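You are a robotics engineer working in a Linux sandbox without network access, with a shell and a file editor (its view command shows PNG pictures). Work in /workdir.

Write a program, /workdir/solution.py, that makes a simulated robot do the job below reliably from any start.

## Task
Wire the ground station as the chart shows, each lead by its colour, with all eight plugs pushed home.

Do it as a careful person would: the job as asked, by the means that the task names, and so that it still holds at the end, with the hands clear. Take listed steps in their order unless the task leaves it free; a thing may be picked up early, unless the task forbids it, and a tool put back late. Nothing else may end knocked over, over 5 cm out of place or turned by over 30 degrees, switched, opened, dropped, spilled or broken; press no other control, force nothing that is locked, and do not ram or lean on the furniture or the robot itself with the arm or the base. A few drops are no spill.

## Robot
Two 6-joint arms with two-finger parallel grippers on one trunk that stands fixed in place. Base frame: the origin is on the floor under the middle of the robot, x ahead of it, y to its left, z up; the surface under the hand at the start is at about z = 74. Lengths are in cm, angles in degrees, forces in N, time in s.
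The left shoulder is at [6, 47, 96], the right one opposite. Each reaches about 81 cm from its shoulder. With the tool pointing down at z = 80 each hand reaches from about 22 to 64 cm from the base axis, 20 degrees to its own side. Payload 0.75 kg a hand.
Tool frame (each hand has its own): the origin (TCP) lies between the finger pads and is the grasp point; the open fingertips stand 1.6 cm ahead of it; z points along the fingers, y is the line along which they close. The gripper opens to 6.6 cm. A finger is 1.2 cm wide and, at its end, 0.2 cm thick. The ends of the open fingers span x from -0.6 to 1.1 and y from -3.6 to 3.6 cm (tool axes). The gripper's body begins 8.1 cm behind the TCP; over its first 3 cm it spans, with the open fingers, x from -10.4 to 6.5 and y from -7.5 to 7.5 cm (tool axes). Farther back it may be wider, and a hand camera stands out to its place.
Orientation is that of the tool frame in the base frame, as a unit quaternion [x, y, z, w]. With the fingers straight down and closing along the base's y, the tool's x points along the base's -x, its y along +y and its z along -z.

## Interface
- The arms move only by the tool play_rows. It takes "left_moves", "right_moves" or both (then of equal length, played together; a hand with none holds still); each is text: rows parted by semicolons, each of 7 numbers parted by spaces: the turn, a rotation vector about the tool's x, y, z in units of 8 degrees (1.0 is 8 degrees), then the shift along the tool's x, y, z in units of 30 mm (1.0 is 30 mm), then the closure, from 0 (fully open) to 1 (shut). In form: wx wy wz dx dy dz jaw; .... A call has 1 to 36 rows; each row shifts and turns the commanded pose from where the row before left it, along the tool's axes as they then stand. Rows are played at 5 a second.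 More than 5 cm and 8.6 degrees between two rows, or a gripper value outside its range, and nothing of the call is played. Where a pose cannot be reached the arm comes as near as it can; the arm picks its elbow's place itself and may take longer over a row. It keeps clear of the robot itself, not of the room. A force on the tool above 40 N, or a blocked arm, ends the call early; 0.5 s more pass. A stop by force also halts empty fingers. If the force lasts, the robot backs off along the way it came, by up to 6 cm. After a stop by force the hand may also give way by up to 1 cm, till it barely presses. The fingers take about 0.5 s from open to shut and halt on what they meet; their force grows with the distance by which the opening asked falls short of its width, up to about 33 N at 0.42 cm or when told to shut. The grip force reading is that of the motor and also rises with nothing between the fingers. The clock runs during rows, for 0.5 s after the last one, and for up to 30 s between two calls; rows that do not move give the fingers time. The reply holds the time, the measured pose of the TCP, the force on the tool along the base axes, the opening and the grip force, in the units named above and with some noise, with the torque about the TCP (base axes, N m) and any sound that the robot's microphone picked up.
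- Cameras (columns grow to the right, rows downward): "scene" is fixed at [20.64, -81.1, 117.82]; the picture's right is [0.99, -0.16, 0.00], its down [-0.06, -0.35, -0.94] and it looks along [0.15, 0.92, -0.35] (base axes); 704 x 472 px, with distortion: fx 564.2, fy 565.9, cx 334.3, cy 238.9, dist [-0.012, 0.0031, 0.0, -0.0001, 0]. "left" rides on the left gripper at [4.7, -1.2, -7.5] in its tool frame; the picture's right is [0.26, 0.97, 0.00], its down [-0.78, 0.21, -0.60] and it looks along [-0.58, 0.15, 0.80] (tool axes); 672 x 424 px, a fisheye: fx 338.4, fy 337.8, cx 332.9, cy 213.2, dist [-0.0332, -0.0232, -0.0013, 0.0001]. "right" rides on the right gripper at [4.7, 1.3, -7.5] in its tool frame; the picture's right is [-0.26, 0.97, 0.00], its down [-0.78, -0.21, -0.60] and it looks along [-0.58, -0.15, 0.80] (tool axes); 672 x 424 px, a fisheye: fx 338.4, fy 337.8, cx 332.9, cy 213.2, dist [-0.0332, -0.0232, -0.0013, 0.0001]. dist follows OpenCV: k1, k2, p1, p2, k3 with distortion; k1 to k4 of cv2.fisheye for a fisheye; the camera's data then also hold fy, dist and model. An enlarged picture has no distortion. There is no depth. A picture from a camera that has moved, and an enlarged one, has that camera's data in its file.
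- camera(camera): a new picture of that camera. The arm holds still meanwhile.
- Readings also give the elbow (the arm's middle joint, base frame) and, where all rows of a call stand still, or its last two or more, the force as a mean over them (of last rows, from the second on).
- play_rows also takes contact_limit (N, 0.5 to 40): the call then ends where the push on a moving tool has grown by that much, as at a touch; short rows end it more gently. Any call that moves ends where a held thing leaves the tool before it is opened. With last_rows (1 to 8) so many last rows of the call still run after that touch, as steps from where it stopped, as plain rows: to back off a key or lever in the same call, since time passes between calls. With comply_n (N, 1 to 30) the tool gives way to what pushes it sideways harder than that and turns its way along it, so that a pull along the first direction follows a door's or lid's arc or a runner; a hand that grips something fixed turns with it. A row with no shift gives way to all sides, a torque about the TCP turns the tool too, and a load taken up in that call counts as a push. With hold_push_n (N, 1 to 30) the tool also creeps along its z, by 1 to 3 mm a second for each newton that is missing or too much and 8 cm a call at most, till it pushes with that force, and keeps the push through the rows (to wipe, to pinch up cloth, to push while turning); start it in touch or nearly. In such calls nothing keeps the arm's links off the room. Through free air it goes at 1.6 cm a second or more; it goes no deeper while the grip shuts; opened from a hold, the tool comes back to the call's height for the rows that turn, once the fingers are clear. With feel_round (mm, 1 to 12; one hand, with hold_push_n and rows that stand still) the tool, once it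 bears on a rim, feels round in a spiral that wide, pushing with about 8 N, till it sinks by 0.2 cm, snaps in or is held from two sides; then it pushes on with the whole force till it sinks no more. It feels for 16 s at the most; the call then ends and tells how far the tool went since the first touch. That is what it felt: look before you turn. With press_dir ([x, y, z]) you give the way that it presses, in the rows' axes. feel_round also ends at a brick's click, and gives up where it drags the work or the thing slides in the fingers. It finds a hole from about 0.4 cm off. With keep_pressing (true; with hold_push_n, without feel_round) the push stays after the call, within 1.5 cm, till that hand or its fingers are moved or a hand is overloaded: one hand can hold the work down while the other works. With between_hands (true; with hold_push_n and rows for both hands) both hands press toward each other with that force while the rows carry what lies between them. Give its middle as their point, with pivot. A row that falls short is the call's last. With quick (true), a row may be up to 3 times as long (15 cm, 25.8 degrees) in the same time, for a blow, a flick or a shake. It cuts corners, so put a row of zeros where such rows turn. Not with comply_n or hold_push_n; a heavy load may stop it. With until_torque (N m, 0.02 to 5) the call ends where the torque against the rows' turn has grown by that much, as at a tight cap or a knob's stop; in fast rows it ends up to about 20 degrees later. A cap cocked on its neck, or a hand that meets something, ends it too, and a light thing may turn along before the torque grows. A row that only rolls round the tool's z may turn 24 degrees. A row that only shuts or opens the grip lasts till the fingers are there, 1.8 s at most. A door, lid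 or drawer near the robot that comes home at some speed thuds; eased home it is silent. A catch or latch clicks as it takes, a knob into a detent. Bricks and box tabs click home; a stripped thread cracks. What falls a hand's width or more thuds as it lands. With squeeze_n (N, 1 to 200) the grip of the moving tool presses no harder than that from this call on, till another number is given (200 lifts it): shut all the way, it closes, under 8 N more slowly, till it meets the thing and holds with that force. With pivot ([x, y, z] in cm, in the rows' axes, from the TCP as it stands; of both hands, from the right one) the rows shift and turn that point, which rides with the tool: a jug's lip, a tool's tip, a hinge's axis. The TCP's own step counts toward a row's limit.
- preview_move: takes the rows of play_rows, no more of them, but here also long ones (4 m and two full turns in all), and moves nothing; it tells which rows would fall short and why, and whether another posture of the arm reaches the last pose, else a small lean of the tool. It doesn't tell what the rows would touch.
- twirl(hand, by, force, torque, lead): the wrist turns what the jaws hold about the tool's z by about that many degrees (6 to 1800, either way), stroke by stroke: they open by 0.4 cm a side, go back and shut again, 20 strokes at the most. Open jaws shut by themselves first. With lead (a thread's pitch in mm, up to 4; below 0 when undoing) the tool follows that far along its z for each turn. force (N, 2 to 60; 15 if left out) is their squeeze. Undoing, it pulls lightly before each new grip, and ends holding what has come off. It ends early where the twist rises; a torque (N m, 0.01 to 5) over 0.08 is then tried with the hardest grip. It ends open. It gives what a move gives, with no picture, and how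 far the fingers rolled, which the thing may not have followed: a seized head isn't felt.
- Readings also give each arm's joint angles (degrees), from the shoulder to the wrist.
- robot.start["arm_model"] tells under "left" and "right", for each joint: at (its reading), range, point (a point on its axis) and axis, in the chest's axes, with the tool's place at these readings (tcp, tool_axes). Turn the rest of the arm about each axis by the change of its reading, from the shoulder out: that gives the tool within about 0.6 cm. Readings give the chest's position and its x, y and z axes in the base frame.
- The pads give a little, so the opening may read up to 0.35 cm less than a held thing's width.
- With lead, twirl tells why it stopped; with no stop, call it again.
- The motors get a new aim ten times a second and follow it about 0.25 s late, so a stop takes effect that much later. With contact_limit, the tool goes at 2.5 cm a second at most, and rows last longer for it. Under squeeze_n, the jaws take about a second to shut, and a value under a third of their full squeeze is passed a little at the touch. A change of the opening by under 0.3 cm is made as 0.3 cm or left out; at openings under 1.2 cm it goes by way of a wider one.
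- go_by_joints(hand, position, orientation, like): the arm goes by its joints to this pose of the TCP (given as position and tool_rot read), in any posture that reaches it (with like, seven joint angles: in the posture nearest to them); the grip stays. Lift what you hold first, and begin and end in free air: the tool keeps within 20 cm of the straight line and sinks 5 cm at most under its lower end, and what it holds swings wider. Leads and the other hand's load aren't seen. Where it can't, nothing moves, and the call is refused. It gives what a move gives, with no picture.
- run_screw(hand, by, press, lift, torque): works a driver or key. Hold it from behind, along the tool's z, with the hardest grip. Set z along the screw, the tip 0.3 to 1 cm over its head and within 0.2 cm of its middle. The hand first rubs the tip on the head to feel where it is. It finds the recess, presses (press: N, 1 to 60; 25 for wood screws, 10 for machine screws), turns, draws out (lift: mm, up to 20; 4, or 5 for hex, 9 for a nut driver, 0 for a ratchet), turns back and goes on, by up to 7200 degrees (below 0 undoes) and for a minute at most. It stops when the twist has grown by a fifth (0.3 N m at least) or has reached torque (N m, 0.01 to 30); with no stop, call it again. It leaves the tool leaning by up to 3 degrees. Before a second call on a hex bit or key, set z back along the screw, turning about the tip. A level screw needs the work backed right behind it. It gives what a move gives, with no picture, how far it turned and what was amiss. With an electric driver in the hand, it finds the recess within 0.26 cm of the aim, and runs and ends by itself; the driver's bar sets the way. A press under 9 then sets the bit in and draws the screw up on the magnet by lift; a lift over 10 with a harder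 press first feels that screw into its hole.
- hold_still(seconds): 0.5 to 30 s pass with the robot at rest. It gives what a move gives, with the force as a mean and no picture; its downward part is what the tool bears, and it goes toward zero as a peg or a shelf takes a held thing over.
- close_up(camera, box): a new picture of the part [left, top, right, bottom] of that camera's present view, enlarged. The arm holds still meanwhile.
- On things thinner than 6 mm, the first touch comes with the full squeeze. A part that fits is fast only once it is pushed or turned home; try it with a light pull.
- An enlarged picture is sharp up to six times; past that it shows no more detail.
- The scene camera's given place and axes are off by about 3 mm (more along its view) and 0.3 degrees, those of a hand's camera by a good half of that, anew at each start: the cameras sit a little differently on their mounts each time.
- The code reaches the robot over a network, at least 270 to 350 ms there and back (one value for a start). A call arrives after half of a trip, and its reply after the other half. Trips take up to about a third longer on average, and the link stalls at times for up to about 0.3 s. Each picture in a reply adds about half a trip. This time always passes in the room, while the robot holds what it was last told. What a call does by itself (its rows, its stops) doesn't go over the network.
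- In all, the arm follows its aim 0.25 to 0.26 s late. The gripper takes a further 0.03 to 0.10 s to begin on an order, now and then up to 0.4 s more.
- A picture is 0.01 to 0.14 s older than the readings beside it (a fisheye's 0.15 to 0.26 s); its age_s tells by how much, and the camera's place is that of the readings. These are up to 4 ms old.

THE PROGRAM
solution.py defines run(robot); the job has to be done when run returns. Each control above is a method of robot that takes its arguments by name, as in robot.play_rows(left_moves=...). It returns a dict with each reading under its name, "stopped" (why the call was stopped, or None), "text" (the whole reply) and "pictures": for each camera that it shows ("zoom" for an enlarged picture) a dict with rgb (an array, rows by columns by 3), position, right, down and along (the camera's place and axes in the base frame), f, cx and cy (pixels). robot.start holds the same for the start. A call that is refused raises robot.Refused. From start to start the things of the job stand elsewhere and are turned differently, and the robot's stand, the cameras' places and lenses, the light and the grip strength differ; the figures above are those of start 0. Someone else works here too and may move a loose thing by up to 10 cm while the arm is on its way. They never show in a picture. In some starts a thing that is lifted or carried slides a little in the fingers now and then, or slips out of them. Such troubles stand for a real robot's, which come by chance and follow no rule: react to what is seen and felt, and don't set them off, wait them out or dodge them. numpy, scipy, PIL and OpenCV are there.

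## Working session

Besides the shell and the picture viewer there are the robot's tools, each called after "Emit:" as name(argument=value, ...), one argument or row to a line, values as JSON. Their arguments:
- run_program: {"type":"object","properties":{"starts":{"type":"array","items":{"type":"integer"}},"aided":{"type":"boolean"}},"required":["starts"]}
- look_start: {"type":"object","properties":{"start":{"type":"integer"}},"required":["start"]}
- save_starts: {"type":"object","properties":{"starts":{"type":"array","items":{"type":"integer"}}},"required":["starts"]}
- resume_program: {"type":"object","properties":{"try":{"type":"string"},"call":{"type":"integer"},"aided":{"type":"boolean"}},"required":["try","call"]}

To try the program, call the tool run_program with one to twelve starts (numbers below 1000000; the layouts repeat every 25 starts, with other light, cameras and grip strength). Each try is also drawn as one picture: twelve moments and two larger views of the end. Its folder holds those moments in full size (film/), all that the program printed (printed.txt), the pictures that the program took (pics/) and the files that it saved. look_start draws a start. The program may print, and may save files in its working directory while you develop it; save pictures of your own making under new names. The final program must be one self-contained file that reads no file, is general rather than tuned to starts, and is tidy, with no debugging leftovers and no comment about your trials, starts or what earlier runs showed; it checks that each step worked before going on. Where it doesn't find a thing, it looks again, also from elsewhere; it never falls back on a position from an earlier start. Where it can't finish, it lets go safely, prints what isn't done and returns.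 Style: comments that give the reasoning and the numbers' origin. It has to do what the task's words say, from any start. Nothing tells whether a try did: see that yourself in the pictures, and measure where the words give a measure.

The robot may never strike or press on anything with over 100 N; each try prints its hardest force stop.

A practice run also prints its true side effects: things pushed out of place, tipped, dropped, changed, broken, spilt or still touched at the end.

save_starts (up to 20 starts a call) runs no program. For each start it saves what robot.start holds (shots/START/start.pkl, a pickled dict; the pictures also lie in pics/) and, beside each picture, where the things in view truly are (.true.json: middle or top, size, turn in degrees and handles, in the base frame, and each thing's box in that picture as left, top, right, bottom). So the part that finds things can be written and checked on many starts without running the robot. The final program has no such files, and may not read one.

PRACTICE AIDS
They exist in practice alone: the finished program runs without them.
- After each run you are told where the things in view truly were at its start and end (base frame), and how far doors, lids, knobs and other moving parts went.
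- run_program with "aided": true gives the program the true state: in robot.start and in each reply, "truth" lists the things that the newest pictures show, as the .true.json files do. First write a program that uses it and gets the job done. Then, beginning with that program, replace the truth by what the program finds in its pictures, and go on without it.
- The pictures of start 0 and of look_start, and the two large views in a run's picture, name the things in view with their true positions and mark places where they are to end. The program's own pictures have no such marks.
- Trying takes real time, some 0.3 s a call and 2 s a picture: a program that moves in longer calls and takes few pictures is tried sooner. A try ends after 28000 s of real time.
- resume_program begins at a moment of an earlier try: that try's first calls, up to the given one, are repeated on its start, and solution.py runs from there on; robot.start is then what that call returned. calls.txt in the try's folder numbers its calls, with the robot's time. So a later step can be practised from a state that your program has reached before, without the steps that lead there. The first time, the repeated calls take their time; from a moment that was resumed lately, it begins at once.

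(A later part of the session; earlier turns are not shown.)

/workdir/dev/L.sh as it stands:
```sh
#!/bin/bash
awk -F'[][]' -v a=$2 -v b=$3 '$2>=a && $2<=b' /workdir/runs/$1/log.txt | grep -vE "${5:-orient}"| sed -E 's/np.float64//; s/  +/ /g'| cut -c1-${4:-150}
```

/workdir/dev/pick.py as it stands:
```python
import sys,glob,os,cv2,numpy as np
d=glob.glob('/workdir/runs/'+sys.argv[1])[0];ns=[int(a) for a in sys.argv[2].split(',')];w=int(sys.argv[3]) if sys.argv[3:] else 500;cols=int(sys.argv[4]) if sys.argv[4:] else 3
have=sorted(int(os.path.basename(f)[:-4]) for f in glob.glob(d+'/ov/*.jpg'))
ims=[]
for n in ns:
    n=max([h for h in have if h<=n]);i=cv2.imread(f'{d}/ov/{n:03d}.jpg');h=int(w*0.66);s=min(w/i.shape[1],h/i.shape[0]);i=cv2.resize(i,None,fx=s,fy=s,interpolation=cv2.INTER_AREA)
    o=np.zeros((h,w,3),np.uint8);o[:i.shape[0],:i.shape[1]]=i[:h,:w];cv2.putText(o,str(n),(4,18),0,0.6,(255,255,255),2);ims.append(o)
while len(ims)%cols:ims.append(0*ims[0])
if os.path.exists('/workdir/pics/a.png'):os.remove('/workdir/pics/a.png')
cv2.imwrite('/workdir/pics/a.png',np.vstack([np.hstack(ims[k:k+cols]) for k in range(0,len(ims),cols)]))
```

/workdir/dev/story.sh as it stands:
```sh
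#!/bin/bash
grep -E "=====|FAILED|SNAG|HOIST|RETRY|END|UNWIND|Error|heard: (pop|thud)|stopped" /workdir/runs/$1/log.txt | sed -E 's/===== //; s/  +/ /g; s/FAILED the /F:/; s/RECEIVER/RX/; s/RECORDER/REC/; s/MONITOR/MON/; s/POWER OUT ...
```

Emit:
run_program(
  starts=[224,200,221,207,216,336,317,361,377,342,357,362],
)

```text
start 224: the program ran to its end; ended at 747 s after 378 calls; force stops 0; side effects: none; picture: runs/033_start224/film.png
truly, at the start (base frame, cm): power lead middle [31.5, 7.1, 74.3]; power plug middle [42.9, 3.7, 74.7], turned -123.0 degrees; power plug middle [39.0, -2.3, 74.7], turned -123.0 degrees; power lead middle [26.5, 10.2, 74.4]; power plug middle [37.3, 16.1, 74.7], turned -76.0 degrees; power plug middle [38.2, 9.0, 74.7], turned -79.0 degrees; video lead middle [33.1, -9.5, 74.3]; video plug middle [45.2, -11.0, 74.7], turned -114.0 degrees; video plug middle [42.3, -17.6, 74.7], turned -114.0 degrees; video lead middle [28.8, -18.9, 74.3]; video plug middle [40.4, -22.9, 74.7], turned -126.0 degrees; video plug middle [36.2, -28.7, 74.7], turned -126.0 degrees; propeller carton middle [42.0, 36.0, 74.9], turned -6.0 degrees; brown pizza-style box right front ear middle [32.6, 46.4, 74.1], turned to -0.0 degrees (shut 90.0, open 0.0); brown pizza-style box right side middle [41.8, 46.4, 74.1], turned to 0.0 degrees (shut 90.0, open 0.0); wiring chart middle [77.1, -9.5, 87.3], turned -98.0 degrees
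truly, at the end (base frame, cm): power lead middle [38.0, 7.9, 77.0]; power plug middle [49.3, 4.2, 78.4], turned 19.0 degrees; power plug middle [49.3, 11.6, 78.4], turned 90.0 degrees; power lead middle [39.6, 4.2, 77.0]; power plug middle [49.2, 16.4, 78.5], turned -90.0 degrees; power plug middle [49.2, -8.5, 78.4], turned -93.0 degrees; video lead middle [39.1, -11.4, 76.5]; video plug middle [49.5, -0.6, 78.4], turned -90.0 degrees; video plug middle [49.5, -22.2, 78.4], turned -90.0 degrees; video lead middle [38.2, -20.6, 76.2]; video plug middle [49.5, -14.6, 78.4], turned -90.0 degrees; video plug middle [49.5, -27.0, 78.4], turned -90.0 degrees; propeller carton middle [42.0, 36.0, 74.9], turned -6.0 degrees; brown pizza-style box right front ear middle [32.6, 46.4, 74.1], turned to -0.0 degrees (shut 90.0, open 0.0); brown pizza-style box right side middle [41.8, 46.4, 74.1], turned to 0.0 degrees (shut 90.0, open 0.0); brown pizza-style box front wall middle [32.8, 57.5, 74.1], turned to -0.0 degrees (shut 90.0, open 0.0)
truly, parts that move: brown pizza-style box right front ear turns from 90 (shut) to 0 (open) degrees: -0 at the start, -0 to -0 on the way, -0 at the end; brown pizza-style box right side turns from 90 (shut) to 0 (open) degrees: 0 at the start, 0 to 0 on the way, 0 at the end; brown pizza-style box wall top turns from 90 (shut) to 0 (open) degrees: -0 at the start, -0 to -0 on the way, -0 at the end; brown pizza-style box right back ear turns from 90 (shut) to 0 (open) degrees: 0 at the start, 0 to 0 on the way, 0 at the end; brown pizza-style box right lid wing turns from 90 (shut) to 0 (open) degrees: 0 at the start, 0 to 0 on the way, 0 at the end; brown pizza-style box front wall turns from 90 (shut) to 0 (open) degrees: -0 at the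 start, -0 to -0 on the way, -0 at the end

start 200: the program ran to its end; ended at 551 s after 299 calls; force stops 0; side effects: none; picture: runs/033_start200/film.png
truly, at the start (base frame, cm): power lead middle [30.9, -4.9, 74.3]; power plug middle [40.1, 2.8, 74.7], turned -68.0 degrees; power plug middle [42.8, -3.8, 74.7], turned -68.0 degrees; power lead middle [34.1, 20.7, 74.3]; power plug middle [45.6, 24.3, 74.7], turned -90.0 degrees; power plug middle [45.5, 17.1, 74.7], turned -90.0 degrees; video lead middle [34.8, -17.4, 74.3]; video plug middle [45.4, -11.1, 74.7], turned -76.0 degrees; video plug middle [47.1, -18.1, 74.7], turned -76.0 degrees; video lead middle [27.2, -22.3, 74.4]; video plug middle [39.5, -22.4, 74.7], turned -107.0 degrees; video plug middle [37.4, -29.3, 74.7], turned -107.0 degrees; propeller carton middle [42.0, 36.0, 74.9], turned -6.0 degrees; wiring chart middle [72.3, 5.7, 87.3], turned -84.0 degrees
truly, at the end (base frame, cm): power lead middle [38.1, 7.9, 76.2]; power plug middle [49.3, 11.6, 78.4], turned -90.0 degrees; power plug middle [49.2, 4.2, 78.5], turned -90.0 degrees; power lead middle [41.0, 4.1, 77.4]; power plug middle [49.3, -8.6, 78.4], turned -90.0 degrees; power plug middle [49.3, 16.4, 78.4], turned -90.0 degrees; video lead middle [39.2, -11.3, 76.3]; video plug middle [49.5, -0.6, 78.4], turned -90.0 degrees; video plug middle [49.5, -22.2, 78.4], turned -90.0 degrees; video lead middle [38.2, -20.6, 76.3]; video plug middle [49.5, -14.6, 78.4], turned -90.0 degrees; video plug middle [49.5, -27.0, 78.4], turned -90.0 degrees; propeller carton middle [42.0, 36.0, 74.9], turned -6.0 degrees; brown pizza-style box right front ear middle [32.6, 46.4, 74.1], turned to -0.0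 degrees (shut 90.0, open 0.0); brown pizza-style box right side middle [41.8, 46.4, 74.1], turned to 0.0 degrees (shut 90.0, open 0.0); brown pizza-style box wall top middle [30.0, 57.5, 74.1], turned to -0.0 degrees (shut 90.0, open 0.0)
truly, parts that move: brown pizza-style box right front ear turns from 90 (shut) to 0 (open) degrees: -0 at the start, -0 to -0 on the way, -0 at the end; brown pizza-style box right side turns from 90 (shut) to 0 (open) degrees: 0 at the start, 0 to 0 on the way, 0 at the end; brown pizza-style box wall top turns from 90 (shut) to 0 (open) degrees: -0 at the start, -0 to -0 on the way, -0 at the end; brown pizza-style box right back ear turns from 90 (shut) to 0 (open) degrees: 0 at the start, 0 to 0 on the way, 0 at the end

start 221: the program ran to its end; ended at 801 s after 404 calls; force stops 0; side effects: none; picture: runs/033_start221/film.png
truly, at the start (base frame, cm): power lead middle [30.2, 5.2, 74.4]; power plug middle [42.7, 8.4, 74.7], turned -93.0 degrees; power plug middle [40.5, 2.5, 74.7], turned -80.0 degrees; power lead middle [27.5, 13.6, 74.3]; power plug middle [37.8, 19.8, 74.7], turned -76.0 degrees; power plug middle [39.5, 12.8, 74.7], turned -76.0 degrees; video lead middle [31.8, -3.5, 74.4]; video plug middle [43.4, -5.1, 74.7], turned -116.0 degrees; video plug middle [41.2, -12.0, 74.7], turned -118.0 degrees; video lead middle [34.0, -26.1, 74.3]; video plug middle [44.2, -19.2, 74.7], turned -73.0 degrees; video plug middle [46.3, -26.1, 74.7], turned -73.0 degrees; propeller carton middle [42.0, 36.0, 74.9], turned -6.0 degrees; brown pizza-style box right front ear middle [32.6, 46.4, 74.1], turned to -0.0 degrees (shut 90.0, open 0.0); brown pizza-style box right side middle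 [41.8, 46.4, 74.1], turned to 0.0 degrees (shut 90.0, open 0.0)
truly, at the end (base frame, cm): power lead middle [38.1, 7.4, 76.1]; power plug middle [49.3, 11.6, 78.4], turned -90.0 degrees; power plug middle [49.3, 4.2, 78.4], turned -90.0 degrees; power lead middle [39.9, 4.1, 76.4]; power plug middle [49.2, 16.4, 78.5], turned -90.0 degrees; power plug middle [49.2, -8.6, 78.4], turned -90.0 degrees; video lead middle [41.4, -11.2, 77.0]; video plug middle [49.5, -0.6, 78.4], turned 90.0 degrees; video plug middle [49.5, -22.2, 78.4], turned 90.0 degrees; video lead middle [38.2, -20.9, 76.2]; video plug middle [49.5, -14.6, 78.4], turned -90.0 degrees; video plug middle [49.5, -27.0, 78.4], turned -90.0 degrees; propeller carton middle [42.0, 36.0, 74.9], turned -6.0 degrees; brown pizza-style box right front ear middle [32.6, 46.4, 74.1], turned to -0.0 degrees (shut 90.0, open 0.0); brown pizza-style box right side middle [41.8, 46.4, 74.1], turned to 0.0 degrees (shut 90.0, open 0.0); brown pizza-style box wall top middle [30.0, 57.5, 74.1], turned to -0.0 degrees (shut 90.0, open 0.0)
truly, parts that move: brown pizza-style box right front ear turns from 90 (shut) to 0 (open) degrees: -0 at the start, -0 to -0 on the way, -0 at the end; brown pizza-style box right side turns from 90 (shut) to 0 (open) degrees: 0 at the start, 0 to 0 on the way, 0 at the end; brown pizza-style box wall top turns from 90 (shut) to 0 (open) degrees: -0 at the start, -0 to -0 on the way, -0 at the end; brown pizza-style box right back ear turns from 90 (shut) to 0 (open) degrees: 0 at the start, 0 to 0 on the way, 0 at the end

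start 207: the program ran to its end; ended at 1007 s after 520 calls; force stops 0; side effects: none; picture: runs/033_start207/film.png
truly, at the start (base frame, cm): power lead middle [36.3, -13.4, 74.4]; power plug middle [45.8, -6.1, 74.7], turned -68.0 degrees; power plug middle [47.6, -11.2, 74.7], turned -61.0 degrees; power lead middle [34.5, 7.5, 74.3]; power plug middle [46.4, 5.1, 74.7], turned -118.0 degrees; power plug middle [42.9, -1.2, 74.7], turned -119.0 degrees; video lead middle [39.0, -19.5, 74.4]; video plug middle [52.0, -19.7, 74.7], turned -102.0 degrees; video plug middle [48.2, -26.2, 74.7], turned -102.0 degrees; video lead middle [31.2, -39.4, 74.3]; video plug middle [39.8, -30.7, 74.7], turned -62.0 degrees; video plug middle [43.2, -37.0, 74.7], turned -62.0 degrees; propeller carton middle [47.0, 26.0, 74.9], turned -6.0 degrees; brown pizza-style box right front ear middle [37.6, 36.4, 74.1], turned to -0.0 degrees (shut 90.0, open 0.0); brown pizza-style box right side middle [46.8, 36.4, 74.1], turned to 0.0 degrees (shut 90.0, open 0.0)
truly, at the end (base frame, cm): power lead middle [44.1, -4.8, 76.3]; power plug middle [54.3, 1.6, 78.4], turned -89.0 degrees; power plug middle [54.3, -5.8, 78.4], turned -90.0 degrees; power lead middle [44.8, -5.9, 76.7]; power plug middle [54.3, 6.4, 78.4], turned -90.0 degrees; power plug middle [54.3, -18.6, 78.4], turned -90.0 degrees; video lead middle [44.4, -21.9, 76.3]; video plug middle [54.5, -10.6, 78.4], turned -90.0 degrees; video plug middle [54.5, -32.2, 78.4], turned -90.0 degrees; video lead middle [43.2, -31.1, 76.2]; video plug middle [54.5, -24.6, 78.4], turned -90.0 degrees; video plug middle [54.5, -37.0, 78.4], turned -90.0 degrees; brown pizza-style box right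 front ear middle [37.6, 36.4, 74.1], turned to -0.0 degrees (shut 90.0, open 0.0); brown pizza-style box inner wall middle [32.3, 47.5, 74.1], turned to -0.0 degrees (shut 90.0, open 0.0); brown pizza-style box wall top middle [35.0, 47.5, 74.1], turned to -0.0 degrees (shut 90.0, open 0.0); brown pizza-style box front wall middle [37.8, 47.5, 74.1], turned to -0.0 degrees (shut 90.0, open 0.0)
truly, parts that move: brown pizza-style box right front ear turns from 90 (shut) to 0 (open) degrees: -0 at the start, -0 to -0 on the way, -0 at the end; brown pizza-style box right side turns from 90 (shut) to 0 (open) degrees: 0 at the start, 0 to 0 on the way, 0 at the end; brown pizza-style box inner wall turns from 90 (shut) to 0 (open) degrees: -0 at the start, -0 to -0 on the way, -0 at the end; brown pizza-style box wall top turns from 90 (shut) to 0 (open) degrees: -0 at the start, -0 to -0 on the way, -0 at the end; brown pizza-style box front wall turns from 90 (shut) to 0 (open) degrees: -0 at the start, -0 to -0 on the way, -0 at the end; brown pizza-style box right back ear turns from 90 (shut) to 0 (open) degrees: 0 at the start, 0 to 0 on the way, 0 at the end; brown pizza-style box right lid wing turns from 90 (shut) to 0 (open) degrees: 0 at the start, 0 to 0 on the way, 0 at the end

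start 216: the program ran to its end; ended at 1244 s after 556 calls; force stops 0; side effects: none; picture: runs/033_start216/film.png
truly, at the start (base frame, cm): power lead middle [28.8, 4.0, 74.4]; power plug middle [40.5, 4.0, 74.7], turned -108.0 degrees; power plug middle [38.9, -3.0, 74.7], turned -109.0 degrees; power lead middle [35.7, 8.2, 74.3]; power plug middle [43.5, 17.4, 74.7], turned -57.0 degrees; power plug middle [47.3, 11.3, 74.7], turned -58.0 degrees; video lead middle [27.5, -15.3, 74.3]; video plug middle [38.1, -9.2, 74.7], turned -77.0 degrees; video plug middle [39.7, -16.3, 74.7], turned -78.0 degrees; video lead middle [27.3, -25.8, 74.3]; video plug middle [38.9, -22.0, 74.7], turned -89.0 degrees; video plug middle [39.0, -29.2, 74.7], turned -89.0 degrees; propeller carton middle [42.0, 36.0, 74.9], turned -6.0 degrees; brown pizza-style box right front ear middle [32.6, 46.4, 74.1], turned to -0.0 degrees (shut 90.0, open 0.0); brown pizza-style box right side middle [41.8, 46.4, 74.1], turned to 0.0 degrees (shut 90.0, open 0.0)
truly, at the end (base frame, cm): power lead middle [38.6, 8.3, 77.5]; power plug middle [49.3, 11.6, 78.4], turned -90.0 degrees; power plug middle [49.3, 4.2, 78.4], turned -91.0 degrees; power lead middle [41.8, 4.7, 77.8]; power plug middle [49.3, -8.6, 78.4], turned -92.0 degrees; power plug middle [49.3, 16.4, 78.4], turned 90.0 degrees; video lead middle [41.2, -11.4, 76.9]; video plug middle [49.5, -22.2, 78.4], turned -91.0 degrees; video plug middle [49.5, -0.6, 78.4], turned -90.0 degrees; video lead middle [38.2, -20.7, 76.1]; video plug middle [49.5, -14.6, 78.4], turned -90.0 degrees; video plug middle [49.5, -27.0, 78.4], turned -90.0 degrees; propeller carton middle [42.0, 36.0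, 74.9], turned -6.0 degrees; brown pizza-style box right front ear middle [32.6, 46.4, 74.1], turned to -0.0 degrees (shut 90.0, open 0.0); brown pizza-style box right side middle [41.8, 46.4, 74.1], turned to 0.0 degrees (shut 90.0, open 0.0); brown pizza-style box wall top middle [30.0, 57.5, 74.1], turned to -0.0 degrees (shut 90.0, open 0.0)
truly, parts that move: brown pizza-style box right front ear turns from 90 (shut) to 0 (open) degrees: -0 at the start, -0 to -0 on the way, -0 at the end; brown pizza-style box right side turns from 90 (shut) to 0 (open) degrees: 0 at the start, 0 to 0 on the way, 0 at the end; brown pizza-style box wall top turns from 90 (shut) to 0 (open) degrees: -0 at the start, -0 to -0 on the way, -0 at the end; brown pizza-style box right back ear turns from 90 (shut) to 0 (open) degrees: 0 at the start, 0 to 0 on the way, 0 at the end; brown pizza-style box front wall turns from 90 (shut) to 0 (open) degrees: -0 at the start, -0 to -0 on the way, -0 at the end; brown pizza-style box right lid wing turns from 90 (shut) to 0 (open) degrees: 0 at the start, 0 to 0 on the way, 0 at the end; brown pizza-style box inner wall turns from 90 (shut) to 0 (open) degrees: -0 at the start, -0 to -0 on the way, -0 at the end

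start 336: the program ran to its end; ended at 684 s after 362 calls; force stops 0; side effects: none; picture: runs/033_start336/film.png
truly, at the start (base frame, cm): power lead middle [29.4, 9.3, 74.3]; power plug middle [41.2, 7.3, 74.7], turned -117.0 degrees; power plug middle [38.0, 0.8, 74.7], turned -117.0 degrees; power lead middle [35.7, 19.6, 74.3]; power plug middle [47.8, 18.6, 74.7], turned -112.0 degrees; power plug middle [45.0, 11.9, 74.7], turned -112.0 degrees; video lead middle [29.6, -5.2, 74.3]; video plug middle [41.8, -6.5, 74.7], turned -113.0 degrees; video plug middle [39.0, -13.1, 74.7], turned -113.0 degrees; video lead middle [35.5, -16.3, 74.3]; video plug middle [47.5, -20.0, 74.7], turned -130.0 degrees; video plug middle [42.9, -25.6, 74.7], turned -130.0 degrees; propeller carton middle [42.0, 36.0, 74.9], turned -6.0 degrees; wiring chart middle [71.6, 3.7, 87.3], turned -92.0 degrees; brown pizza-style box right front ear middle [32.6, 46.4, 74.1], turned to -0.0 degrees (shut 90.0, open 0.0); brown pizza-style box right side middle [41.8, 46.4, 74.1], turned to 0.0 degrees (shut 90.0, open 0.0)
truly, at the end (base frame, cm): power lead middle [38.1, 7.5, 76.3]; power plug middle [49.3, 11.6, 78.4], turned -90.0 degrees; power plug middle [49.3, 4.2, 78.4], turned -90.0 degrees; power lead middle [39.8, 3.9, 76.4]; power plug middle [49.3, 16.4, 78.4], turned -90.0 degrees; power plug middle [49.2, -8.6, 78.4], turned -91.0 degrees; video lead middle [41.2, -11.3, 76.9]; video plug middle [49.5, -22.2, 78.4], turned -91.0 degrees; video plug middle [49.5, -0.6, 78.4], turned -89.0 degrees; video lead middle [38.3, -21.8, 76.2]; video plug middle [49.5, -14.6, 78.4], turned -90.0 degrees; video plug middle [49.5, -27.0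, 78.4], turned -90.0 degrees; brown pizza-style box right lid wing middle [59.7, 47.5, 74.1], turned to 0.0 degrees (shut 90.0, open 0.0); brown pizza-style box lid middle [59.5, 57.5, 74.1], turned to -0.0 degrees (shut 90.0, open 0.0)
truly, parts that move: brown pizza-style box right front ear turns from 90 (shut) to 0 (open) degrees: -0 at the start, -0 to -0 on the way, -0 at the end; brown pizza-style box right side turns from 90 (shut) to 0 (open) degrees: 0 at the start, 0 to 0 on the way, 0 at the end; brown pizza-style box wall top turns from 90 (shut) to 0 (open) degrees: -0 at the start, -0 to -0 on the way, -0 at the end; brown pizza-style box right back ear turns from 90 (shut) to 0 (open) degrees: 0 at the start, 0 to 0 on the way, 0 at the end; brown pizza-style box right lid wing turns from 90 (shut) to 0 (open) degrees: 0 at the start, 0 to 0 on the way, 0 at the end; brown pizza-style box lid turns from 90 (shut) to 0 (open) degrees: -0 at the start, -0 to -0 on the way, -0 at the end

start 317: the program ran to its end; ended at 591 s after 312 calls; force stops 0; side effects: none; picture: runs/033_start317/film.png
truly, at the start (base frame, cm): power lead middle [30.2, 5.0, 74.3]; power plug middle [42.1, 6.8, 74.7], turned -99.0 degrees; power plug middle [41.0, -0.3, 74.7], turned -99.0 degrees; power lead middle [31.7, 14.4, 74.3]; power plug middle [42.3, 20.1, 74.7], turned -79.0 degrees; power plug middle [43.7, 13.0, 74.7], turned -79.0 degrees; video lead middle [35.4, -10.9, 74.3]; video plug middle [47.2, -7.4, 74.7], turned -90.0 degrees; video plug middle [47.1, -14.6, 74.7], turned -91.0 degrees; video lead middle [34.1, -28.0, 74.3]; video plug middle [45.7, -24.2, 74.7], turned -89.0 degrees; video plug middle [45.9,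 -31.4, 74.7], turned -89.0 degrees; propeller carton middle [42.0, 36.0, 74.9], turned -6.0 degrees
truly, at the end (base frame, cm): power lead middle [38.1, 7.2, 76.3]; power plug middle [49.3, 11.6, 78.4], turned -90.0 degrees; power plug middle [49.3, 4.2, 78.4], turned -90.0 degrees; power lead middle [39.6, 4.0, 77.0]; power plug middle [49.2, 16.4, 78.4], turned -89.0 degrees; power plug middle [49.2, -8.6, 78.5], turned -90.0 degrees; video lead middle [41.2, -11.3, 77.1]; video plug middle [49.5, -22.2, 78.4], turned -90.0 degrees; video plug middle [49.5, -0.6, 78.4], turned -89.0 degrees; video lead middle [38.2, -20.6, 76.2]; video plug middle [49.5, -14.6, 78.4], turned -90.0 degrees; video plug middle [49.5, -27.0, 78.4], turned -90.0 degrees; propeller carton middle [42.0, 36.0, 74.9], turned -6.0 degrees; brown pizza-style box right side middle [41.8, 46.4, 74.1], turned to 0.0 degrees (shut 90.0, open 0.0); brown pizza-style box front wall middle [32.8, 57.5, 74.1], turned to -0.0 degrees (shut 90.0, open 0.0); brown pizza-style box right back ear middle [50.9, 46.5, 74.1], turned to 0.0 degrees (shut 90.0, open 0.0)
truly, parts that move: brown pizza-style box right front ear turns from 90 (shut) to 0 (open) degrees: -0 at the start, -0 to -0 on the way, -0 at the end; brown pizza-style box right side turns from 90 (shut) to 0 (open) degrees: 0 at the start, 0 to 0 on the way, 0 at the end; brown pizza-style box wall top turns from 90 (shut) to 0 (open) degrees: -0 at the start, -0 to -0 on the way, -0 at the end; brown pizza-style box right back ear turns from 90 (shut) to 0 (open) degrees: 0 at the start, 0 to 0 on the way, 0 at the end; brown pizza-style box front wall turns from 90 (shut) to 0 (open) degrees: -0 at the start, -0 to -0 on the way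, -0 at the end; brown pizza-style box right lid wing turns from 90 (shut) to 0 (open) degrees: 0 at the start, 0 to 0 on the way, 0 at the end; brown pizza-style box inner wall turns from 90 (shut) to 0 (open) degrees: -0 at the start, -0 to -0 on the way, -0 at the end

start 361: the program ran to its end; ended at 745 s after 384 calls; force stops 0; side effects: none; picture: runs/033_start361/film.png
truly, at the start (base frame, cm): power lead middle [29.4, 9.3, 74.3]; power plug middle [41.2, 7.3, 74.7], turned -117.0 degrees; power plug middle [38.0, 0.8, 74.7], turned -117.0 degrees; power lead middle [35.7, 19.6, 74.3]; power plug middle [47.8, 18.6, 74.7], turned -112.0 degrees; power plug middle [45.0, 11.9, 74.7], turned -112.0 degrees; video lead middle [29.6, -5.2, 74.3]; video plug middle [41.8, -6.5, 74.7], turned -113.0 degrees; video plug middle [39.0, -13.1, 74.7], turned -113.0 degrees; video lead middle [35.5, -16.3, 74.3]; video plug middle [47.5, -20.0, 74.7], turned -130.0 degrees; video plug middle [42.9, -25.6, 74.7], turned -130.0 degrees; propeller carton middle [42.0, 36.0, 74.9], turned -6.0 degrees
truly, at the end (base frame, cm): power lead middle [38.1, 7.5, 76.4]; power plug middle [49.3, 11.6, 78.5], turned -90.0 degrees; power plug middle [49.3, 4.2, 78.4], turned -90.0 degrees; power lead middle [39.8, 3.9, 76.3]; power plug middle [49.3, 16.4, 78.4], turned -90.0 degrees; power plug middle [49.3, -8.6, 78.4], turned -91.0 degrees; video lead middle [41.2, -11.3, 76.9]; video plug middle [49.5, -22.2, 78.4], turned -90.0 degrees; video plug middle [49.5, -0.6, 78.4], turned -89.0 degrees; video lead middle [38.3, -21.8, 76.2]; video plug middle [49.5, -14.6, 78.4], turned -90.0 degrees; video plug middle [49.5, -27.0, 78.4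], turned -90.0 degrees; brown pizza-style box right lid wing middle [59.7, 47.5, 74.1], turned to 0.0 degrees (shut 90.0, open 0.0); brown pizza-style box lid middle [59.5, 57.5, 74.1], turned to -0.0 degrees (shut 90.0, open 0.0); motor arm middle [45.0, -72.5, 76.0], turned 90.0 degrees
truly, parts that move: brown pizza-style box right front ear turns from 90 (shut) to 0 (open) degrees: -0 at the start, -0 to -0 on the way, -0 at the end; brown pizza-style box right side turns from 90 (shut) to 0 (open) degrees: 0 at the start, 0 to 0 on the way, 0 at the end; brown pizza-style box wall top turns from 90 (shut) to 0 (open) degrees: -0 at the start, -0 to -0 on the way, -0 at the end; brown pizza-style box right back ear turns from 90 (shut) to 0 (open) degrees: 0 at the start, 0 to 0 on the way, 0 at the end; brown pizza-style box front wall turns from 90 (shut) to 0 (open) degrees: -0 at the start, -0 to -0 on the way, -0 at the end; brown pizza-style box right lid wing turns from 90 (shut) to 0 (open) degrees: 0 at the start, 0 to 0 on the way, 0 at the end; brown pizza-style box lid turns from 90 (shut) to 0 (open) degrees: -0 at the start, -0 to -0 on the way, -0 at the end

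start 377: the program ran to its end; ended at 919 s after 438 calls; force stops 0; side effects: none; picture: runs/033_start377/film.png
truly, at the start (base frame, cm): power lead middle [32.1, 6.3, 74.3]; power plug middle [43.8, 3.6, 74.7], turned -120.0 degrees; power plug middle [40.1, -2.7, 74.7], turned -121.0 degrees; power lead middle [33.7, 14.7, 74.4]; power plug middle [45.3, 17.3, 74.7], turned -91.0 degrees; power plug middle [45.1, 11.0, 74.7], turned -94.0 degrees; video lead middle [29.0, -12.9, 74.3]; video plug middle [39.8, -7.2, 74.7], turned -79.0 degrees; video plug middle [41.2, -14.3, 74.7], turned -79.0 degrees; video lead middle [31.9, -21.1, 74.3]; video plug middle [43.7, -17.7, 74.7], turned -92.0 degrees; video plug middle [43.5, -24.9, 74.7], turned -92.0 degrees
truly, at the end (base frame, cm): power lead middle [39.4, 6.1, 76.3]; power plug middle [49.2, 4.2, 78.4], turned -91.0 degrees; power plug middle [49.3, 11.6, 78.4], turned -91.0 degrees; power lead middle [39.7, 3.8, 76.6]; power plug middle [49.2, 16.4, 78.5], turned -90.0 degrees; power plug middle [49.2, -8.6, 78.4], turned -92.0 degrees; video lead middle [39.2, -11.4, 76.3]; video plug middle [49.5, -0.6, 78.4], turned -90.0 degrees; video plug middle [49.5, -22.2, 78.4], turned -90.0 degrees; video lead middle [38.2, -21.0, 76.2]; video plug middle [49.5, -14.6, 78.4], turned -90.0 degrees; video plug middle [49.5, -27.0, 78.4], turned -90.0 degrees; brown pizza-style box front wall middle [32.8, 57.5, 74.1], turned to -0.0 degrees (shut 90.0, open 0.0); brown pizza-style box wall top middle [30.0, 57.5, 74.1], turned to -0.0 degrees (shut 90.0, open 0.0); brown pizza-style box inner wall middle [27.3, 57.5, 74.1], turned to -0.0 degrees (shut 90.0, open 0.0);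 brown pizza-style box middle [41.8, 57.5, 74.1], turned -90.0 degrees
truly, parts that move: brown pizza-style box right front ear turns from 90 (shut) to 0 (open) degrees: -0 at the start, -0 to -0 on the way, -0 at the end; brown pizza-style box right side turns from 90 (shut) to 0 (open) degrees: 0 at the start, 0 to 0 on the way, 0 at the end; brown pizza-style box wall top turns from 90 (shut) to 0 (open) degrees: -0 at the start, -0 to -0 on the way, -0 at the end; brown pizza-style box right back ear turns from 90 (shut) to 0 (open) degrees: 0 at the start, 0 to 0 on the way, 0 at the end; brown pizza-style box front wall turns from 90 (shut) to 0 (open) degrees: -0 at the start, -0 to -0 on the way, -0 at the end; brown pizza-style box inner wall turns from 90 (shut) to 0 (open) degrees: -0 at the start, -0 to -0 on the way, -0 at the end

start 342: the program ran to its end; ended at 626 s after 333 calls; force stops 1, the hardest at 40 N; side effects: none; picture: runs/033_start342/film.png
truly, at the start (base frame, cm): power lead middle [30.2, 5.0, 74.3]; power plug middle [42.1, 6.8, 74.7], turned -99.0 degrees; power plug middle [41.0, -0.3, 74.7], turned -99.0 degrees; power lead middle [31.7, 14.4, 74.3]; power plug middle [42.3, 20.1, 74.7], turned -79.0 degrees; power plug middle [43.7, 13.0, 74.7], turned -79.0 degrees; video lead middle [35.4, -10.9, 74.3]; video plug middle [47.2, -7.4, 74.7], turned -90.0 degrees; video plug middle [47.1, -14.6, 74.7], turned -91.0 degrees; video lead middle [34.1, -28.0, 74.3]; video plug middle [45.7, -24.2, 74.7], turned -89.0 degrees; video plug middle [45.9, -31.4, 74.7], turned -89.0 degrees; propeller carton middle [42.0, 36.0, 74.9], turned -6.0 degrees; brown pizza-style box right front ear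 middle [32.6, 46.4, 74.1], turned to -0.0 degrees (shut 90.0, open 0.0); brown pizza-style box right side middle [41.8, 46.4, 74.1], turned to 0.0 degrees (shut 90.0, open 0.0)
truly, at the end (base frame, cm): power lead middle [38.1, 7.1, 76.3]; power plug middle [49.2, 11.6, 78.4], turned -90.0 degrees; power plug middle [49.3, 4.2, 78.4], turned -90.0 degrees; power lead middle [39.6, 3.9, 77.0]; power plug middle [49.2, 16.3, 78.4], turned -88.0 degrees; power plug middle [49.3, -8.6, 78.4], turned -89.0 degrees; video lead middle [41.2, -11.3, 77.0]; video plug middle [49.5, -22.2, 78.4], turned -90.0 degrees; video plug middle [49.5, -0.6, 78.4], turned -90.0 degrees; video lead middle [38.2, -20.6, 76.2]; video plug middle [49.5, -14.6, 78.4], turned -90.0 degrees; video plug middle [49.5, -27.0, 78.4], turned -90.0 degrees; propeller carton middle [42.0, 36.0, 74.9], turned -6.0 degrees; brown pizza-style box right front ear middle [32.6, 46.4, 74.1], turned to -0.0 degrees (shut 90.0, open 0.0); brown pizza-style box right side middle [41.8, 46.4, 74.1], turned to 0.0 degrees (shut 90.0, open 0.0); brown pizza-style box wall top middle [30.0, 57.5, 74.1], turned to -0.0 degrees (shut 90.0, open 0.0)
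truly, parts that move: brown pizza-style box right front ear turns from 90 (shut) to 0 (open) degrees: -0 at the start, -0 to -0 on the way, -0 at the end; brown pizza-style box right side turns from 90 (shut) to 0 (open) degrees: 0 at the start, 0 to 0 on the way, 0 at the end; brown pizza-style box wall top turns from 90 (shut) to 0 (open) degrees: -0 at the start, -0 to -0 on the way, -0 at the end; brown pizza-style box right back ear turns from 90 (shut) to 0 (open) degrees: 0 at the start, 0 to 0 on the way, 0 at the end; brown pizza-style box right lid wing turns from 90 (shut) to 0 (open) degrees: 0 at the start, 0 to 0 on the way, 0 at the end

start 357: the program ran to its end; ended at 995 s after 487 calls; force stops 1, the hardest at 40 N; side effects: none; picture: runs/033_start357/film.png
truly, at the start (base frame, cm): power lead middle [36.3, -13.4, 74.4]; power plug middle [45.8, -6.1, 74.7], turned -68.0 degrees; power plug middle [47.6, -11.2, 74.7], turned -61.0 degrees; power lead middle [34.5, 7.5, 74.3]; power plug middle [46.4, 5.1, 74.7], turned -118.0 degrees; power plug middle [42.9, -1.2, 74.7], turned -119.0 degrees; video lead middle [39.0, -19.5, 74.4]; video plug middle [52.0, -19.7, 74.7], turned -102.0 degrees; video plug middle [48.2, -26.2, 74.7], turned -102.0 degrees; video lead middle [31.2, -39.4, 74.3]; video plug middle [39.8, -30.7, 74.7], turned -62.0 degrees; video plug middle [43.2, -37.0, 74.7], turned -62.0 degrees; propeller carton middle [47.0, 26.0, 74.9], turned -6.0 degrees; brown pizza-style box right front ear middle [37.6, 36.4, 74.1], turned to -0.0 degrees (shut 90.0, open 0.0)
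truly, at the end (base frame, cm): power lead middle [46.2, -6.5, 76.0]; power plug middle [54.3, 1.6, 78.4], turned -89.0 degrees; power plug middle [54.3, -5.8, 78.4], turned -89.0 degrees; power lead middle [45.0, -5.7, 76.2]; power plug middle [54.3, 6.4, 78.4], turned -90.0 degrees; power plug middle [54.2, -18.6, 78.4], turned -90.0 degrees; video lead middle [45.5, -19.3, 76.4]; video plug middle [54.5, -10.6, 78.4], turned -90.0 degrees; video plug middle [54.5, -32.2, 78.4], turned -91.0 degrees; video lead middle [43.2, -30.9, 76.3]; video plug middle [54.5, -24.6, 78.4], turned -90.0 degrees; video plug middle [54.5, -37.0, 78.4], turned -90.0 degrees; brown pizza-style box right front ear middle [37.6, 36.4, 74.1], turned to -0.0 degrees (shut 90.0, open 0.0); brown pizza-style box inner wall middle [32.3, 47.5, 74.1], turned to -0.0 degrees (shut 90.0, open 0.0); brown pizza-style box wall top middle [35.0, 47.5, 74.1], turned to -0.0 degrees (shut 90.0, open 0.0); brown pizza-style box front wall middle [37.8, 47.5, 74.1], turned to -0.0 degrees (shut 90.0, open 0.0)
truly, parts that move: brown pizza-style box right front ear turns from 90 (shut) to 0 (open) degrees: -0 at the start, -0 to -0 on the way, -0 at the end; brown pizza-style box inner wall turns from 90 (shut) to 0 (open) degrees: -0 at the start, -0 to -0 on the way, -0 at the end; brown pizza-style box wall top turns from 90 (shut) to 0 (open) degrees: -0 at the start, -0 to -0 on the way, -0 at the end; brown pizza-style box front wall turns from 90 (shut) to 0 (open) degrees: -0 at the start, -0 to -0 on the way, -0 at the end; brown pizza-style box right side turns from 90 (shut) to 0 (open) degrees: 0 at the start, 0 to 0 on the way, 0 at the end; brown pizza-style box right back ear turns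 from 90 (shut) to 0 (open) degrees: 0 at the start, 0 to 0 on the way, 0 at the end; brown pizza-style box right lid wing turns from 90 (shut) to 0 (open) degrees: 0 at the start, 0 to 0 on the way, 0 at the end

start 362: the program ran to its end; ended at 590 s after 305 calls; force stops 0; side effects: none; picture: runs/033_start362/film.png
truly, at the start (base frame, cm): power lead middle [32.5, 2.9, 74.3]; power plug middle [43.4, 8.0, 74.7], turned -82.0 degrees; power plug middle [44.3, 0.9, 74.7], turned -82.0 degrees; power lead middle [29.5, 14.0, 74.3]; power plug middle [39.7, 20.5, 74.7], turned -75.0 degrees; power plug middle [41.6, 13.5, 74.7], turned -75.0 degrees; video lead middle [34.1, -17.5, 74.3]; video plug middle [42.9, -9.1, 74.7], turned -63.0 degrees; video plug middle [46.2, -15.5, 74.7], turned -64.0 degrees; video lead middle [34.5, -32.1, 74.3]; video plug middle [44.7, -25.2, 74.7], turned -73.0 degrees; video plug middle [46.8, -32.1, 74.7], turned -73.0 degrees; propeller carton middle [42.0, 36.0, 74.9], turned -6.0 degrees
truly, at the end (base frame, cm): power lead middle [38.1, 7.4, 76.3]; power plug middle [49.2, 11.6, 78.5], turned -90.0 degrees; power plug middle [49.2, 4.2, 78.4], turned -90.0 degrees; power lead middle [39.6, 3.9, 77.1]; power plug middle [49.2, 16.4, 78.5], turned -90.0 degrees; power plug middle [49.3, -8.6, 78.4], turned -91.0 degrees; video lead middle [41.2, -11.3, 77.0]; video plug middle [49.5, -22.2, 78.4], turned -90.0 degrees; video plug middle [49.5, -0.6, 78.4], turned -89.0 degrees; video lead middle [38.2, -20.6, 76.2]; video plug middle [49.5, -14.6, 78.4], turned -90.0 degrees; video plug middle [49.5, -27.0, 78.4], turned -90.0 degrees; brown pizza-style box right lid wing middle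 [59.7, 47.5, 74.1], turned to 0.0 degrees (shut 90.0, open 0.0); motor arm middle [45.0, -72.5, 76.0], turned 90.0 degrees; brown pizza-style box lid middle [59.5, 57.5, 74.1], turned to -0.0 degrees (shut 90.0, open 0.0)
truly, parts that move: brown pizza-style box right front ear turns from 90 (shut) to 0 (open) degrees: -0 at the start, -0 to -0 on the way, -0 at the end; brown pizza-style box right side turns from 90 (shut) to 0 (open) degrees: 0 at the start, 0 to 0 on the way, 0 at the end; brown pizza-style box wall top turns from 90 (shut) to 0 (open) degrees: -0 at the start, -0 to -0 on the way, -0 at the end; brown pizza-style box right back ear turns from 90 (shut) to 0 (open) degrees: 0 at the start, 0 to 0 on the way, 0 at the end; brown pizza-style box right lid wing turns from 90 (shut) to 0 (open) degrees: 0 at the start, 0 to 0 on the way, 0 at the end; brown pizza-style box lid turns from 90 (shut) to 0 (open) degrees: -0 at the start, -0 to -0 on the way, -0 at the end
```

```bash
cd /workdir; for s in 224 207 216 377 357 221 361; do echo -n "$s: "; dev/story.sh 033_start$s | sed -E 's/\[ ?-?[0-9.]+ +-?[0-9. ]+\] ([LR])/\1/g'; done
```

```text
224: [10] black L25 [-15. 9.];[24] yellow R25 [-13. -6.];[39] red L25 P B;[73] white R25 MON AV IN;[105] white R25 REC AV OUT;[142] yellow R35 RX AV OUT;[174] yellow R25 REC AV IN;[206] black L25 MON DC IN;[232] snap | STOP blocked;[240] black L25 P A;[270] red L0 [-15. 27.];[272] F:moved;[272] red P B L25 [-9. 25.5];[282] pop;[291] red L25 RX DC IN;[322] red L25 P B;[378] END 8;
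207: [5] black L25 P A;[40] black R25 [-15. 4.5];[55] red R35 P B;[87] red R25 RX DC IN;[117] yellow R25 [-11. -6.];[119] F:moved;[119] white R15 REC AV OUT;[157] white R15 [-19. -12.];[171] yellow R25 REC AV IN;[215] yellow REC AV IN R25 [-9. -4.5];[227] pop;[229] HOIST [ -8. -16. 41.];[238] white R15 MON AV IN;[266] yellow R15 REC AV IN;[304] black R15 [-7. -3.];[308] SNAG RX DC IN 0.72 0.27;[312] pop;[316] F:drag;[322] red RX DC IN R25 RECEIVER DC IN;[328] F:socket is empty;[350] black R25 [-21. 1.5];[364] yellow R25 RX AV OUT;[376] F:drag;[378] yellow R15 RX AV OUT;[385] F:plug sits badly in the fingers;[393] red R35 RX DC IN;[413] RETRY;[433] yellow R35 RX AV OUT;[465] black R25 MON DC IN;[467] F:moved;[467] black R15 MON DC IN;[520] END 8;
216: [3] black L35 [-15. 12.];[22] black L25 [-17. 4.5];[24] F:moved;[24] black L15 [-19. 1.5];[26] F:moved;[26] black R-25 [-19. 1.5];[39] F:drag;[42] black L0 [-17. 7.5];[67] red L25 P B;[99] red L25 [-7. 9.];[113] yellow R25 RX AV OUT;[146] white R15 MON AV IN;[178] white R25 REC AV OUT;[209] yellow R15 REC AV IN;[241] black L25 MON DC IN;[252] F:plug sits badly in the fingers;[272] yellow RX AV OUT R25 [-11. 4.5];[283] pop;[304] black L35 [-9. 12.];[312] HOIST [-8. 24. 41.];[323] yellow R25 RX AV OUT;[353] black L35 MON DC IN;[387] black L15 P A;[394] F:plug sits badly in the fingers;[402] black L25 P A;[409] F:plug sits badly in the fingers;[417] red P B L25 [-7. 27.];[428] pop;[437] red L25 RX DC IN;[469] black L35 P A;[500] red L25 P B;[556] END 8;
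377: [3] white R15 REC AV OUT;[37] yellow R25 REC AV IN;[68] white R25 MON AV IN;[98] black L25 [-15. 6.];[115] red L25 P B;[148] black L25 [-13. 10.5];[162] yellow R25 RX AV OUT;[193] black L35 MON DC IN;[225] red L25 RX DC IN;[237] F:drag;[239] red L15 RX DC IN;[270] red P B L25 [-7. 27.];[281] pop;[293] red L25 [-7. 27.];[308] red L25 [-11. 27.];[322] black L25 [-15. 21.];[336] red L25 [-7. 27.];[350] red L25 P B;[380] black L15 P A;[382] F:moved;[382] black L25 P A;[438] END 8;
357: [5] black L25 P A;[41] black R25 [-15. 4.5];[56] red R25 P B;[90] red R25 RX DC IN;[121] yellow R0 [-11. -6.];[123] F:moved;[123] white R15 [-21. -12.];[137] yellow R25 REC AV IN;[179] yellow REC AV IN R25 [ -7. -16.5];[191] pop;[193] HOIST [-12. -4. 41.];[204] black R25 MON DC IN;[208] SNAG RX DC IN 0.38 0.84;[209] F:hand does not get to the plug;[212] black R15 MON DC IN;[216] SNAG RX DC IN 0.59 0.74;[218] STOP force;[218] FAILED STOP force;[221] black R15 MON DC IN;[225] SNAG RX DC IN 0.36 0.86;[225] FAILED a cord stays over the plug;[228] red RX DC IN R25 [-21. 7.5];[239] pop;[248] black R15 [-7. -1.5];[262] yellow R25 RX AV OUT;[295] red R25 RX DC IN;[297] F:moved;[299] red R15 RX DC IN;[320] RETRY;[341] black R35 MON DC IN;[370] yellow R25 REC AV IN;[400] white R15 REC AV OUT;[432] white R15 MON AV IN;[487] END 8;
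221: [3] white R15 REC AV OUT;[37] yellow R25 [-15. 0.];[51] white R0 [-9. -9.];[53] F:moved;[53] white R15 MON AV IN;[83] yellow R25 REC AV IN;[117] black L25 [-17. 4.5];[134] red L25 P B;[167] red R25 RX DC IN;[206] yellow R35 RX AV OUT;[208] F:moved;[224] yellow REC AV IN R25 [-7. -4.5];[236] pop;[238] HOIST [ -8. -16. 41.];[247] yellow R25 REC AV IN;[281] black L25 P A;[318] black R15 MON DC IN;[348] yellow R25 RX AV OUT;[404] END 8;
361: [5] black L25 [-9. 21.];[22] red L25 P B;[54] red L25 RX DC IN;[84] white R25 REC AV OUT;[119] yellow R35 RX AV OUT;[153] white R35 MON AV IN;[183] yellow R15 REC AV IN;[213] black L35 MON DC IN;[246] red P B L25 [-7. 27.];[257] pop;[266] black L25 [-11. 21.];[280] red L25 [-11. 27.];[294] black L25 P A;[327] red L25 P B;[384] END 8;
```

View /workdir/runs/033_start216/film.png

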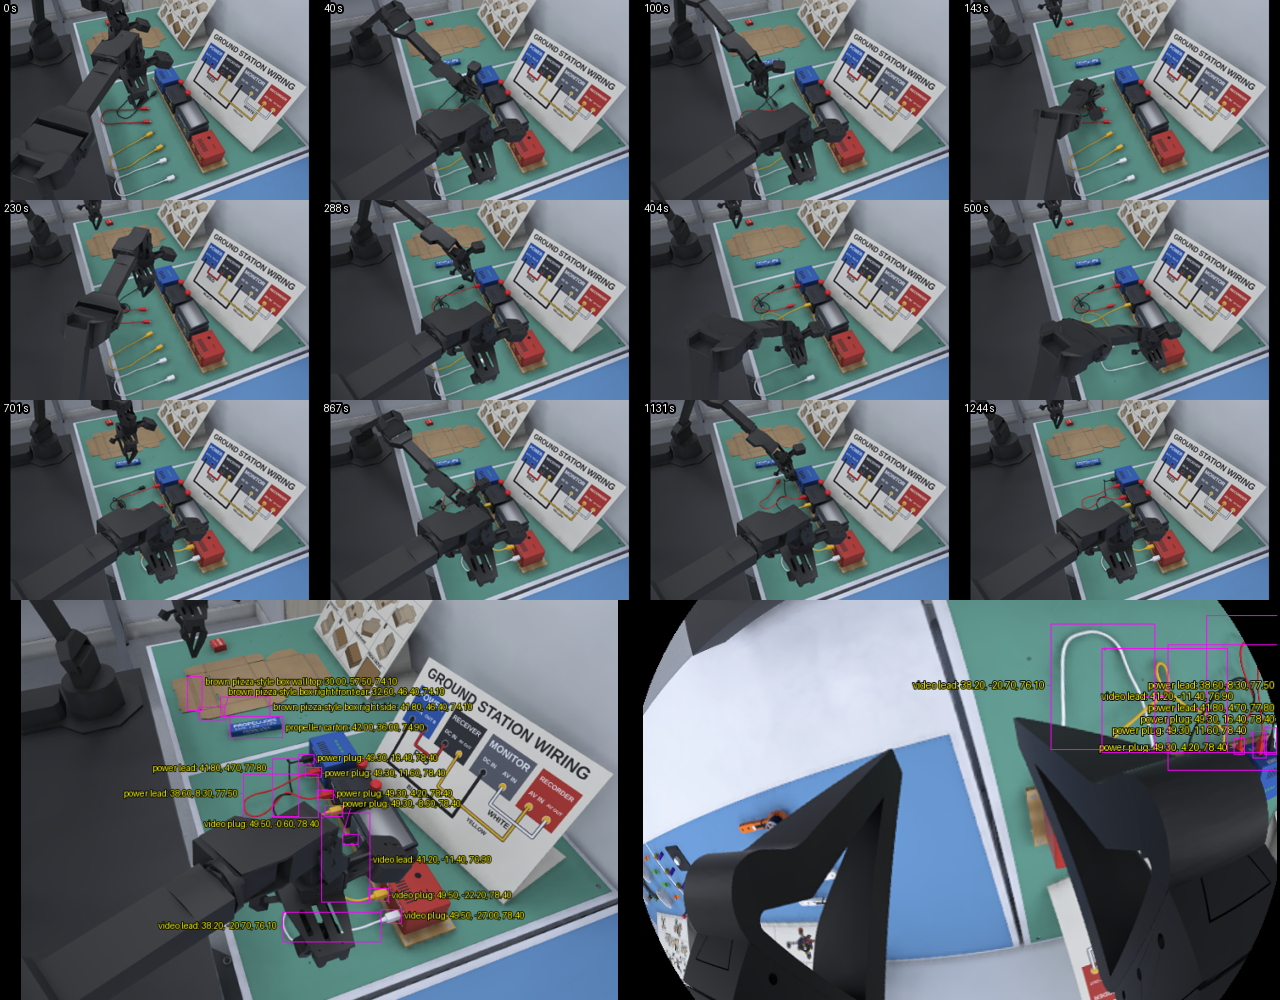

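```bash
cd /workdir; dev/L.sh 033_start207 116 120 260 'orient|plug \[|mouth'; dev/L.sh 033_start207 200 216 200 'orient|plug \[|mouth|push|creep'; dev/L.sh 033_start221 204 224 200 'orient|plug \[|mouth|push|creep';python dev/pick.py 033_start207 87,119,205,207,209,211 440 3; cp pics/a.png /tmp/a1.png; python dev/pick.py 033_start221 206,208,210,212,214,216 440 3; python -c "
import cv2,numpy as np
cv2.imwrite('/workdir/pics/b.png',np.vstack([cv2.imread('/tmp/a1.png'),cv2.imread('/workdir/pics/a.png')]))"
```

```text
[117] gap RECEIVER DC IN -0.02 0.98
[117] order 37.5 yellow -11 ('RECORDER AV IN', (0.0)) [0. 0. 0. 0. 1.] [0. 1. 0. 0. 1.]
[117] relay 25.9
[117] ===== yellow [ -7.4 -10.8] right 25 [-11. -6.]
[119] loose white(-12,-22,24:1.12) white(-16,-15,27:1.17) yellow(-7,-10,-54:1.19) yellow(-5,-1,-99:0.99) black(-15,7,-63:0.69)
[119] FAILED the plug is not where it was seen
[119] order 36.7 white -22 ('RECORDER AV OUT', (0.5)) [0. 0. 0. 0. 1.] [0. 0. 0. 0. 1.]
[119] ===== white [-12.5 -21.7] right 15 RECORDER AV OUT
[203] gap RECORDER AV IN -0.08 0.98
[205] loose white(-18,-11,48:1.11) yellow(-1,-4,-81:0.59) black(-15,7,-63:0.69)
[207] loose white(-18,-11,48:1.20) yellow(-2,-4,-102:0.50) black(-14,5,-57:0.86)
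[209] loose white(-18,-11,48:1.16) black(-13,5,-54:1.08)
[211] loose white(-18,-11,48:0.69) yellow(-2,-3,-90:0.51) black(-13,5,-54:0.69)
[213] loose white(-18,-11,48:1.18) yellow(-1,-4,-84:0.50) black(-14,5,-54:1.06)
[215] loose white(-18,-12,48:1.20) yellow(-1,-4,-84:0.50) black(-13,5,-60:0.94)
[215] ===== yellow RECORDER AV IN right 25 [-9. -4.5]
[206] gap RECEIVER DC IN -0.07 1.0
[206] order 14.7 yellow 1 ('RECEIVER AV OUT', (1.1)) [0. 0.1 0. ] [0. 0.6 0. ]
[206] relay 21.3
[206] ===== yellow [-7. 0.6] right 35 RECEIVER AV OUT
[208] loose black(-16,4,-45:0.69) black(-13,25,27:0.69)
[208] FAILED the plug is not where it was seen
[213] loose black(-14,5,-60:0.92) black(-13,25,27:1.15)
[215] loose black(-14,5,-60:1.15) black(-13,25,27:0.69)
[217] loose black(-14,5,-60:0.69) black(-13,25,27:0.69)
[219] loose black(-14,4,-60:1.15) black(-13,25,27:0.69)
[222] loose black(-14,5,-60:0.79) black(-13,25,24:1.09)
[224] loose black(-14,5,-60:1.16) black(-13,25,27:1.07)
[224] ===== yellow RECORDER AV IN right 25 [-7. -4.5]
```

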